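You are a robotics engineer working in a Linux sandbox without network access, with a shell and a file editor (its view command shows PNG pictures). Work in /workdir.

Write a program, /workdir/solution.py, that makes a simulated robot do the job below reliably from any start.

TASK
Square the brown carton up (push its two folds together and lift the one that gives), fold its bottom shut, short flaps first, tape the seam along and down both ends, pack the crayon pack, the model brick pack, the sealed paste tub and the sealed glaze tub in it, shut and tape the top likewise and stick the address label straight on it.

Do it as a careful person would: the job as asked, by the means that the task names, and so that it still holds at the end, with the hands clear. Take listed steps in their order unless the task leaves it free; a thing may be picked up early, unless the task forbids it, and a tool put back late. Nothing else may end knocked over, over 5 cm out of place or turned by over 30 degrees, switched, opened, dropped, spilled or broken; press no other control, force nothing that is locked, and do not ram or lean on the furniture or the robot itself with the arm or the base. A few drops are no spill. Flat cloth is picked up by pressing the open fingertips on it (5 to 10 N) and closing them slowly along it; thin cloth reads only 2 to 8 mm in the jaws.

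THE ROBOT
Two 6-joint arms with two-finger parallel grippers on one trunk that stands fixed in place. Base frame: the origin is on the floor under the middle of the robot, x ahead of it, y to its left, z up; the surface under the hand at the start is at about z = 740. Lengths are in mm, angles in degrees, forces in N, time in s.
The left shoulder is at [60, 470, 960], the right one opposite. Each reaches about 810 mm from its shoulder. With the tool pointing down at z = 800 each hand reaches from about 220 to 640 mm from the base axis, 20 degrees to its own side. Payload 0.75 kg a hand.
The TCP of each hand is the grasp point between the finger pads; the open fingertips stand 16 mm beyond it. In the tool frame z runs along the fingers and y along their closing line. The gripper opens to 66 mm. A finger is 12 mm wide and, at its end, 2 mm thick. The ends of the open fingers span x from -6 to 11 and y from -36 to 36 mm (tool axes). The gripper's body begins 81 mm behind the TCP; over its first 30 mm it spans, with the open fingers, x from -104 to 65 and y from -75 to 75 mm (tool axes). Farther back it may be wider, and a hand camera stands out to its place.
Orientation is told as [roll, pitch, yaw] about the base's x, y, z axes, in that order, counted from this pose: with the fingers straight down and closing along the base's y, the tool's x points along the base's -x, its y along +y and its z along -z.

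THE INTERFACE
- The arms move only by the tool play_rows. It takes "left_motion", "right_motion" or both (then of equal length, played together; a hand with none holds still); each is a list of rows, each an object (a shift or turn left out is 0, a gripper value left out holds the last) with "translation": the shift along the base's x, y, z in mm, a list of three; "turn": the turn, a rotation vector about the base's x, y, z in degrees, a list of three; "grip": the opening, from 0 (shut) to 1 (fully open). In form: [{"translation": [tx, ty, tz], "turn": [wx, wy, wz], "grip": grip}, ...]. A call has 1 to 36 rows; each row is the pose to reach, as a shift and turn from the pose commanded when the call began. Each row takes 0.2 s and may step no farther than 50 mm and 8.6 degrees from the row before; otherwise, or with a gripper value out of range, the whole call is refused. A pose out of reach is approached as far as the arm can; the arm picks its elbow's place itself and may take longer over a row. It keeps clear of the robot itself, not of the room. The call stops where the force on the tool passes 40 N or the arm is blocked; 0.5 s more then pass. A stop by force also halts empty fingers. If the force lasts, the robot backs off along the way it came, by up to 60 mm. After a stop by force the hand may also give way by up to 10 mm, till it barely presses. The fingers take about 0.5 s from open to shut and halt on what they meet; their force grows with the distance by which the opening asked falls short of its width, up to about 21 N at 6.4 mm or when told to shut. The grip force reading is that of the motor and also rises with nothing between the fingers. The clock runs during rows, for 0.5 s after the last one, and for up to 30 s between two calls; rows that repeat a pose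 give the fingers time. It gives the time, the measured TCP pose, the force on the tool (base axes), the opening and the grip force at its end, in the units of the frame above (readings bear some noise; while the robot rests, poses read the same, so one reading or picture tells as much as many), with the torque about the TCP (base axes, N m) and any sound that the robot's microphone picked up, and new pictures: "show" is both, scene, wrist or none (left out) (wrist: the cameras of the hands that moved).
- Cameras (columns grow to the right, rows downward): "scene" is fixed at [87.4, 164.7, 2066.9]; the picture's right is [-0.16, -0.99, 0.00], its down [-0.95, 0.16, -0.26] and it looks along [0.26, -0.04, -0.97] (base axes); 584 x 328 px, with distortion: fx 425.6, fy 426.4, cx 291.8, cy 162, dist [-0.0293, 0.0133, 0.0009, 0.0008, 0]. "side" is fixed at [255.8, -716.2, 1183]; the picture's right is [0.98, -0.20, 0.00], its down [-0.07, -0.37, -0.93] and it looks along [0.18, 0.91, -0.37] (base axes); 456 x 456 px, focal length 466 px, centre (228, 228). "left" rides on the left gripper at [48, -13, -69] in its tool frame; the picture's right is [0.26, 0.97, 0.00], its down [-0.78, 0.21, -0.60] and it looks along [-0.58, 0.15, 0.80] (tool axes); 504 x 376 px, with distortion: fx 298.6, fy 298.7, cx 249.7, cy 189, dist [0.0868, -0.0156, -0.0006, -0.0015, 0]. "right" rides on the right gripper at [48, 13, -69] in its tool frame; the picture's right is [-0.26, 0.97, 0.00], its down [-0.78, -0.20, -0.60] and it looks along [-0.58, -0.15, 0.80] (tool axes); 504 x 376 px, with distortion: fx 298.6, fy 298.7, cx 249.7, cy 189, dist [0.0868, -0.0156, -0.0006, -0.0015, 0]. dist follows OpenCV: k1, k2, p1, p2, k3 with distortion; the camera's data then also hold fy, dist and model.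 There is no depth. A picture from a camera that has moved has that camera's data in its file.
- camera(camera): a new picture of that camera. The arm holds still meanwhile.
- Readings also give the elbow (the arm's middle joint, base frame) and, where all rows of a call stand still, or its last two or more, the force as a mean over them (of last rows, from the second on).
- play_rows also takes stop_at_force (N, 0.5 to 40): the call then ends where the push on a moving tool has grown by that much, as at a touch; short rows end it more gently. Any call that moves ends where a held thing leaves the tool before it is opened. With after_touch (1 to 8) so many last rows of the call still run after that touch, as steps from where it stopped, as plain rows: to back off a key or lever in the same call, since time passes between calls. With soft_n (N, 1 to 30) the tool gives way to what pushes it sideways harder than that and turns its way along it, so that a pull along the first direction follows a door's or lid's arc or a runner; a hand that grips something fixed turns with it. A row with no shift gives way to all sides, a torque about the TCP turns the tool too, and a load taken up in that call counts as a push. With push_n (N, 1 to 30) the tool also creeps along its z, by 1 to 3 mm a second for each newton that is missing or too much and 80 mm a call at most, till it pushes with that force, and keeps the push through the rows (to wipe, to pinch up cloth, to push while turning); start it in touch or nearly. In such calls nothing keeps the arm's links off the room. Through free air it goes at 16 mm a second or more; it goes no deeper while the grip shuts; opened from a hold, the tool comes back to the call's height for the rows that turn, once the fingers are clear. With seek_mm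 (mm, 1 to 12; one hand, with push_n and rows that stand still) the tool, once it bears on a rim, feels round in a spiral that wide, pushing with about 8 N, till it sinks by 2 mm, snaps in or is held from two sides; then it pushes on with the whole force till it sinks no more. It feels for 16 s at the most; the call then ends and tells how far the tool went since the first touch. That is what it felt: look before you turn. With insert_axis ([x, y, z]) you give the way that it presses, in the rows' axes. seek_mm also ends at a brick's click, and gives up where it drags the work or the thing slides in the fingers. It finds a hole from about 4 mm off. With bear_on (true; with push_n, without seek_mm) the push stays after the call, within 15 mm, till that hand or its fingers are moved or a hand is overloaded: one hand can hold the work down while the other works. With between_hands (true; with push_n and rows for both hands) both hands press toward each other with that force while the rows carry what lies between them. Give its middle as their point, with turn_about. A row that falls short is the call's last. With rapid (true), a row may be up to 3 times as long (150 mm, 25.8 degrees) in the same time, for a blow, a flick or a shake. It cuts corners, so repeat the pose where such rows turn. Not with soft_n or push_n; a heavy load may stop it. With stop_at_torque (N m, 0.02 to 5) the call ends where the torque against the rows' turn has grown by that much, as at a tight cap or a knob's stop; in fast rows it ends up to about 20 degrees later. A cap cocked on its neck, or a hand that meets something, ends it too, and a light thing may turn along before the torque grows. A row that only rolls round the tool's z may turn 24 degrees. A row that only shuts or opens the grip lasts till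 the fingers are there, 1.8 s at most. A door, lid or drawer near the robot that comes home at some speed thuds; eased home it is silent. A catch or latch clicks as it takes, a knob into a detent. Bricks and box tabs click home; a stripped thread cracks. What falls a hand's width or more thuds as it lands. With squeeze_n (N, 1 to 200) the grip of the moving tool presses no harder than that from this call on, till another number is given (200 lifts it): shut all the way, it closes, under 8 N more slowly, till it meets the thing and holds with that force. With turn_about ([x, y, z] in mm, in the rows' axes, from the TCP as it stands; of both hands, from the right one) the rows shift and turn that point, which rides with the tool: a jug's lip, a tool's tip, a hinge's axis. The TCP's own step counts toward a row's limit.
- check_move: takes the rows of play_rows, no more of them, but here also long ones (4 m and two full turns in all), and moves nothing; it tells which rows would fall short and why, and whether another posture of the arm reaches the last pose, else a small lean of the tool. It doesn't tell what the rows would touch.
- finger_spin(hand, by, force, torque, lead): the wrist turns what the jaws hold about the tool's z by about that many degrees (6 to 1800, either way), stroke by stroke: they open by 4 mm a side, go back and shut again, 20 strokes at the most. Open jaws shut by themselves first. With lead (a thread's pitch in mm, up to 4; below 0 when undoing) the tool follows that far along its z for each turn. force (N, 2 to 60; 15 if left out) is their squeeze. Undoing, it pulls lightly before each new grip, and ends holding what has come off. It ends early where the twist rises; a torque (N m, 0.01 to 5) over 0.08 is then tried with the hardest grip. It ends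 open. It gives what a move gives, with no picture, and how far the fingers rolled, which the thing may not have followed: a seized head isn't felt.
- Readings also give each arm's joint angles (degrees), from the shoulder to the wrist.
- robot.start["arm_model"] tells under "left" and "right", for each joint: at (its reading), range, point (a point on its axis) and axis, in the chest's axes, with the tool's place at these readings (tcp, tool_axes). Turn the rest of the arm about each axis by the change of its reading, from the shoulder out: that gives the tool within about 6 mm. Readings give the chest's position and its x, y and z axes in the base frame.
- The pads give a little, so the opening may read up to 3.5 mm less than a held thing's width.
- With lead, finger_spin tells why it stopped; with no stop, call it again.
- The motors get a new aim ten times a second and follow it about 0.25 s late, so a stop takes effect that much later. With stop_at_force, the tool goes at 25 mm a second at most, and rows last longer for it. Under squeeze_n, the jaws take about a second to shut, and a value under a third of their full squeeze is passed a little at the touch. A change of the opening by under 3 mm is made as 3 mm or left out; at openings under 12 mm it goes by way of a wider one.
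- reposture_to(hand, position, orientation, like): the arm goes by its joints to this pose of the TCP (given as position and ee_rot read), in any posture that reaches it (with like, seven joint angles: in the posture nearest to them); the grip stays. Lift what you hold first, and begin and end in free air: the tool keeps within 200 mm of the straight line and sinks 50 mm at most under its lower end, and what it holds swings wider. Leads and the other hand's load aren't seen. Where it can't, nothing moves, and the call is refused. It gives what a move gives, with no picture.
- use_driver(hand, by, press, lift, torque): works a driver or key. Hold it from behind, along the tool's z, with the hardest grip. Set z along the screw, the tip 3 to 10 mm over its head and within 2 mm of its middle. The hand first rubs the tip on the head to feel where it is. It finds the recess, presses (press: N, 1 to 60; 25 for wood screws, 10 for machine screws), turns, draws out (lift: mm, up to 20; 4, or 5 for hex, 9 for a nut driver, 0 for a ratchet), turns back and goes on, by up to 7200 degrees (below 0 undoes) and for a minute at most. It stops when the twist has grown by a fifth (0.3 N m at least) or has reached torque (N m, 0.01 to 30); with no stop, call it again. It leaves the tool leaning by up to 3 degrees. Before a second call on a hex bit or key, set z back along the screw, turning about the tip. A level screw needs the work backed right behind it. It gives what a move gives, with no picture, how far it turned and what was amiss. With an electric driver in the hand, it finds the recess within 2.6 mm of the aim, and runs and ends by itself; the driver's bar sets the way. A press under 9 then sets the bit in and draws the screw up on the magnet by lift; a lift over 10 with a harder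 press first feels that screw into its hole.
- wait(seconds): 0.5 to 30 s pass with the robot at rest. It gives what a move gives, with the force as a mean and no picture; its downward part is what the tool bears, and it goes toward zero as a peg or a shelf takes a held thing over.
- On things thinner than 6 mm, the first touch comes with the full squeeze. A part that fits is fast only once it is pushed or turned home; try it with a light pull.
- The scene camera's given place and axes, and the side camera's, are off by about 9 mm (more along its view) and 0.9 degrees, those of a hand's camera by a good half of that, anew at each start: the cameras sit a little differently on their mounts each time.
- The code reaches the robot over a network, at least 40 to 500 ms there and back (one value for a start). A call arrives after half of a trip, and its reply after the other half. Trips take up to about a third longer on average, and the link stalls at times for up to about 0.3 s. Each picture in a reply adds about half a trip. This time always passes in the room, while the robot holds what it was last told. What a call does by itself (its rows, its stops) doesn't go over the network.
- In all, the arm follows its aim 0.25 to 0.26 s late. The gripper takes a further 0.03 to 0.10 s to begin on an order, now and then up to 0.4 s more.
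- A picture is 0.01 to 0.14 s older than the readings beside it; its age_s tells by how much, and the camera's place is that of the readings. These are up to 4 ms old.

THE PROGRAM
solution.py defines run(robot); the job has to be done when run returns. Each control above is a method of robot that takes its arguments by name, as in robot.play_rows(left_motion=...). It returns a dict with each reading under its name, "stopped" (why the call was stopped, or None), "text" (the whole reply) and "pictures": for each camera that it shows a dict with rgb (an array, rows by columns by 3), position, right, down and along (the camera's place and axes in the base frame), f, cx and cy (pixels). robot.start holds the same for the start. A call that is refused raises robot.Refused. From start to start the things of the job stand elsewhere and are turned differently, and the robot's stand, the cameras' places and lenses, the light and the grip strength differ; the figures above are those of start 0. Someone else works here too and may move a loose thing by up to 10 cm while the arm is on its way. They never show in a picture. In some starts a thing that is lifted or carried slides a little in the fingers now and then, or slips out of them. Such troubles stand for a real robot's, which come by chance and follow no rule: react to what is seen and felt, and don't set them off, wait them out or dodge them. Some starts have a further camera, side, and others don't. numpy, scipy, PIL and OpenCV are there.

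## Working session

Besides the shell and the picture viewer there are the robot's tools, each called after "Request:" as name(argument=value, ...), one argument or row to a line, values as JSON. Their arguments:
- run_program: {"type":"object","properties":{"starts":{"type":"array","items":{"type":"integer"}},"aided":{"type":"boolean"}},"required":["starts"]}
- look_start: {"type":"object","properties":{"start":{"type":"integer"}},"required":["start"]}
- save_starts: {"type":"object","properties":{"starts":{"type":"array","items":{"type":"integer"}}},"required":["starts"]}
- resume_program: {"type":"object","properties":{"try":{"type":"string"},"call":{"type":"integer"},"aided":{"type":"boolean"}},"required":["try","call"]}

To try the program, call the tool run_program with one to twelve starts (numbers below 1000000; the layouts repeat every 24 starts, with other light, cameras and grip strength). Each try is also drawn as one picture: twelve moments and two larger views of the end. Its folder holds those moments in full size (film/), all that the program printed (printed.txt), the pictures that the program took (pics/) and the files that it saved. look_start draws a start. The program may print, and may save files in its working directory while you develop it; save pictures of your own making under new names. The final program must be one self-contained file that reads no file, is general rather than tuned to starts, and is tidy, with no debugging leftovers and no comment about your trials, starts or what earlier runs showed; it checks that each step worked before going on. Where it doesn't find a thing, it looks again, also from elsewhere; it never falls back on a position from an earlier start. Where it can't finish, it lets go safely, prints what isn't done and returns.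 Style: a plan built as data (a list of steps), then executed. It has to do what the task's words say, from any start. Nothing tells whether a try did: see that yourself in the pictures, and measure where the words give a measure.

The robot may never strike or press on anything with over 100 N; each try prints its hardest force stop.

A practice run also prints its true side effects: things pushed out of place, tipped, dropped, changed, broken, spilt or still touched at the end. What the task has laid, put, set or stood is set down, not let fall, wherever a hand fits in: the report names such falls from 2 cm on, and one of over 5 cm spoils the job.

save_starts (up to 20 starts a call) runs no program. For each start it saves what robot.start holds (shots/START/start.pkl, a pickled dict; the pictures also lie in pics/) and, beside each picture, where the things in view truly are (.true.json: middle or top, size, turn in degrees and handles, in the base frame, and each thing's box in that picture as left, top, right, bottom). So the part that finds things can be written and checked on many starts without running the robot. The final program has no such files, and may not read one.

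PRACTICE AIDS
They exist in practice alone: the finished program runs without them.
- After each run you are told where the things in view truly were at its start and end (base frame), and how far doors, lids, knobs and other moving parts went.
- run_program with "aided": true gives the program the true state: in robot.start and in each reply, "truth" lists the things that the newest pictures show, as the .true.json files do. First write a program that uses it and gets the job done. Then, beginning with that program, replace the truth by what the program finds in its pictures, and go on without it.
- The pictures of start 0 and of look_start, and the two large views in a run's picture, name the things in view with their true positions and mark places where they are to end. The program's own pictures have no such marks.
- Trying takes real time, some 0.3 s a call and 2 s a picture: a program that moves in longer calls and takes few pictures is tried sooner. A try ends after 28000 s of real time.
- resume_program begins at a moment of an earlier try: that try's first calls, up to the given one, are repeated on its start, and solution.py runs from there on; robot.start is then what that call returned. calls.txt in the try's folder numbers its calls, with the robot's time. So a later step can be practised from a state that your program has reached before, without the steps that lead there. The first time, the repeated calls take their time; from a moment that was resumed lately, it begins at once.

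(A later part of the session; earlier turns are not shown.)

View /workdir/m.png

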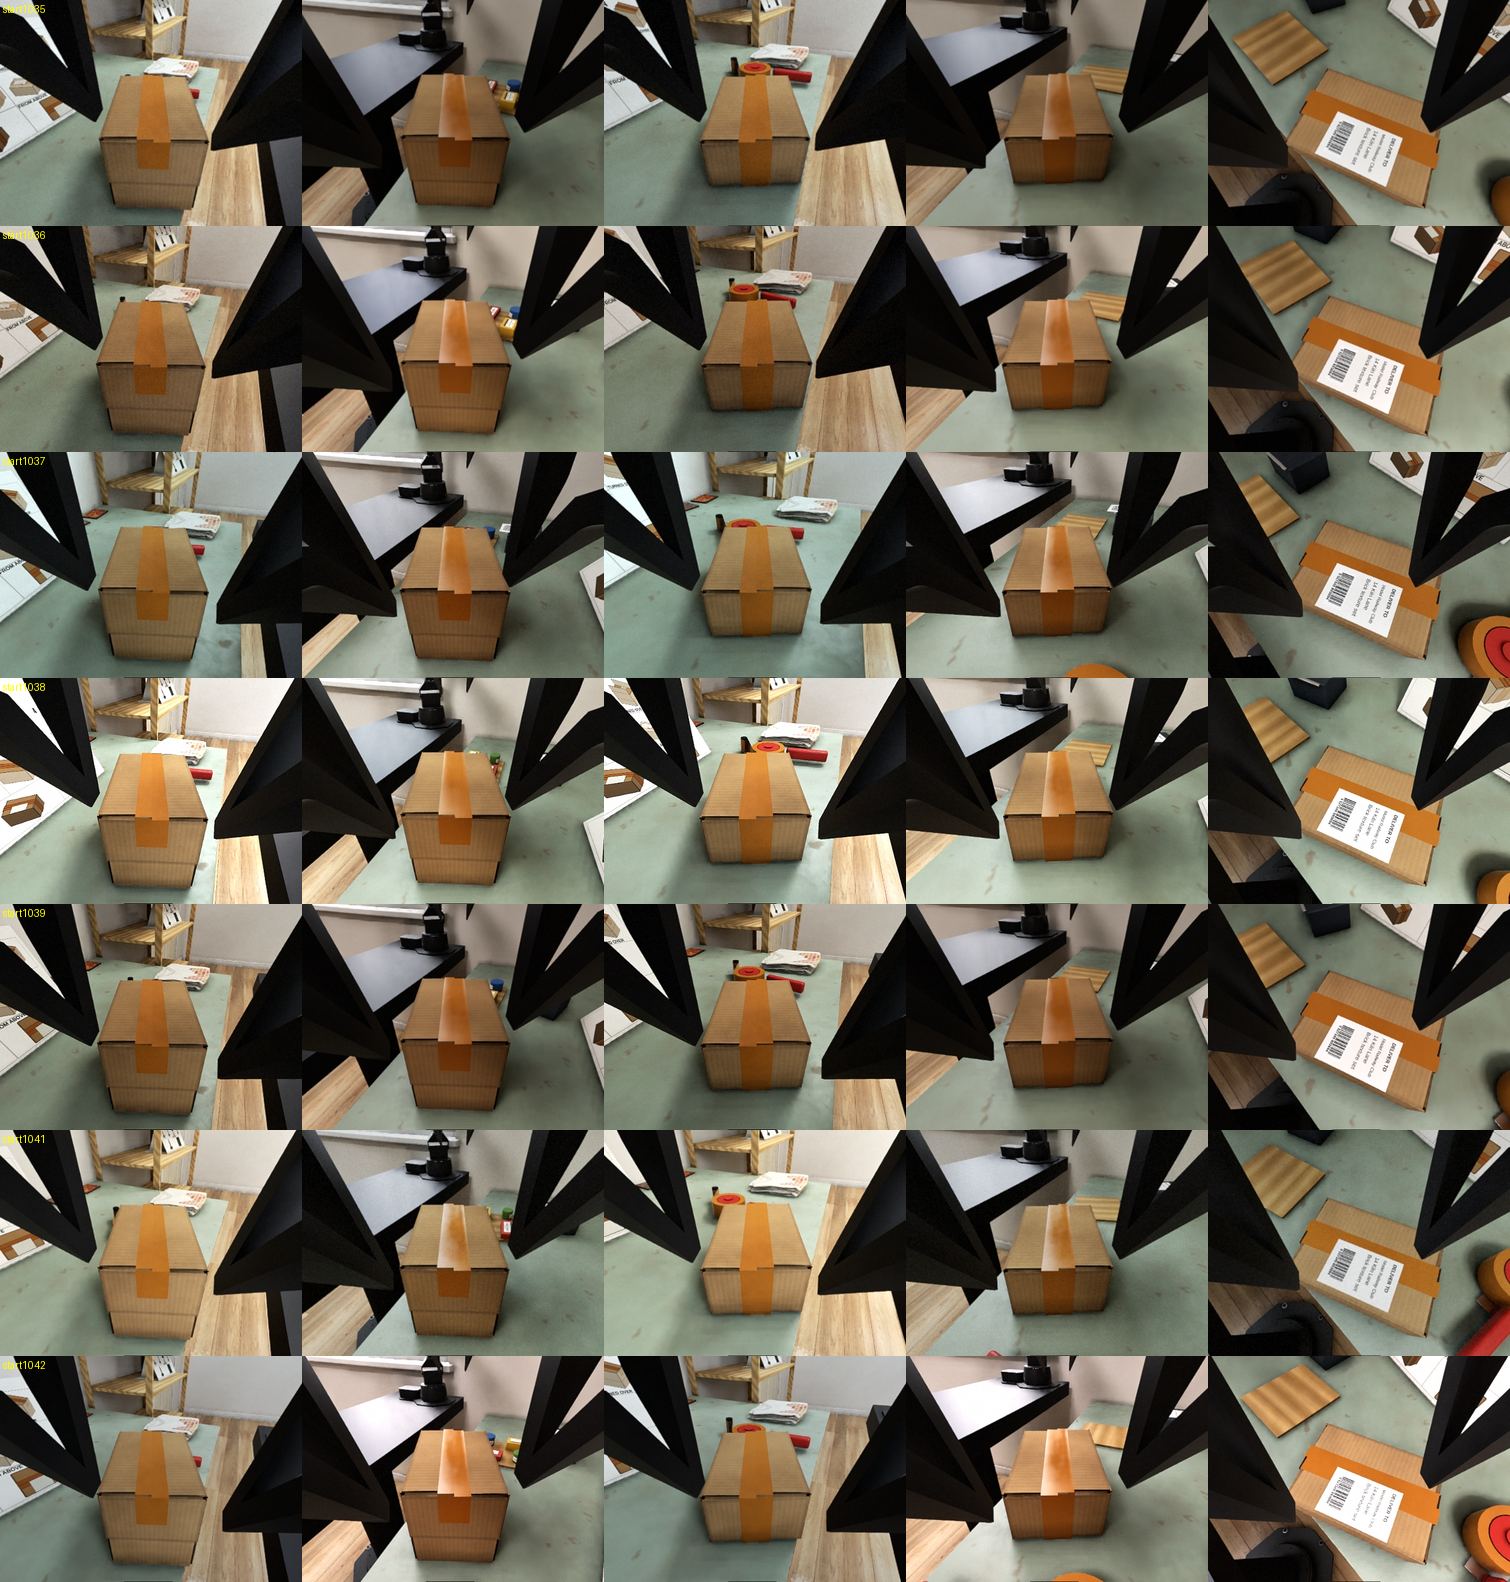

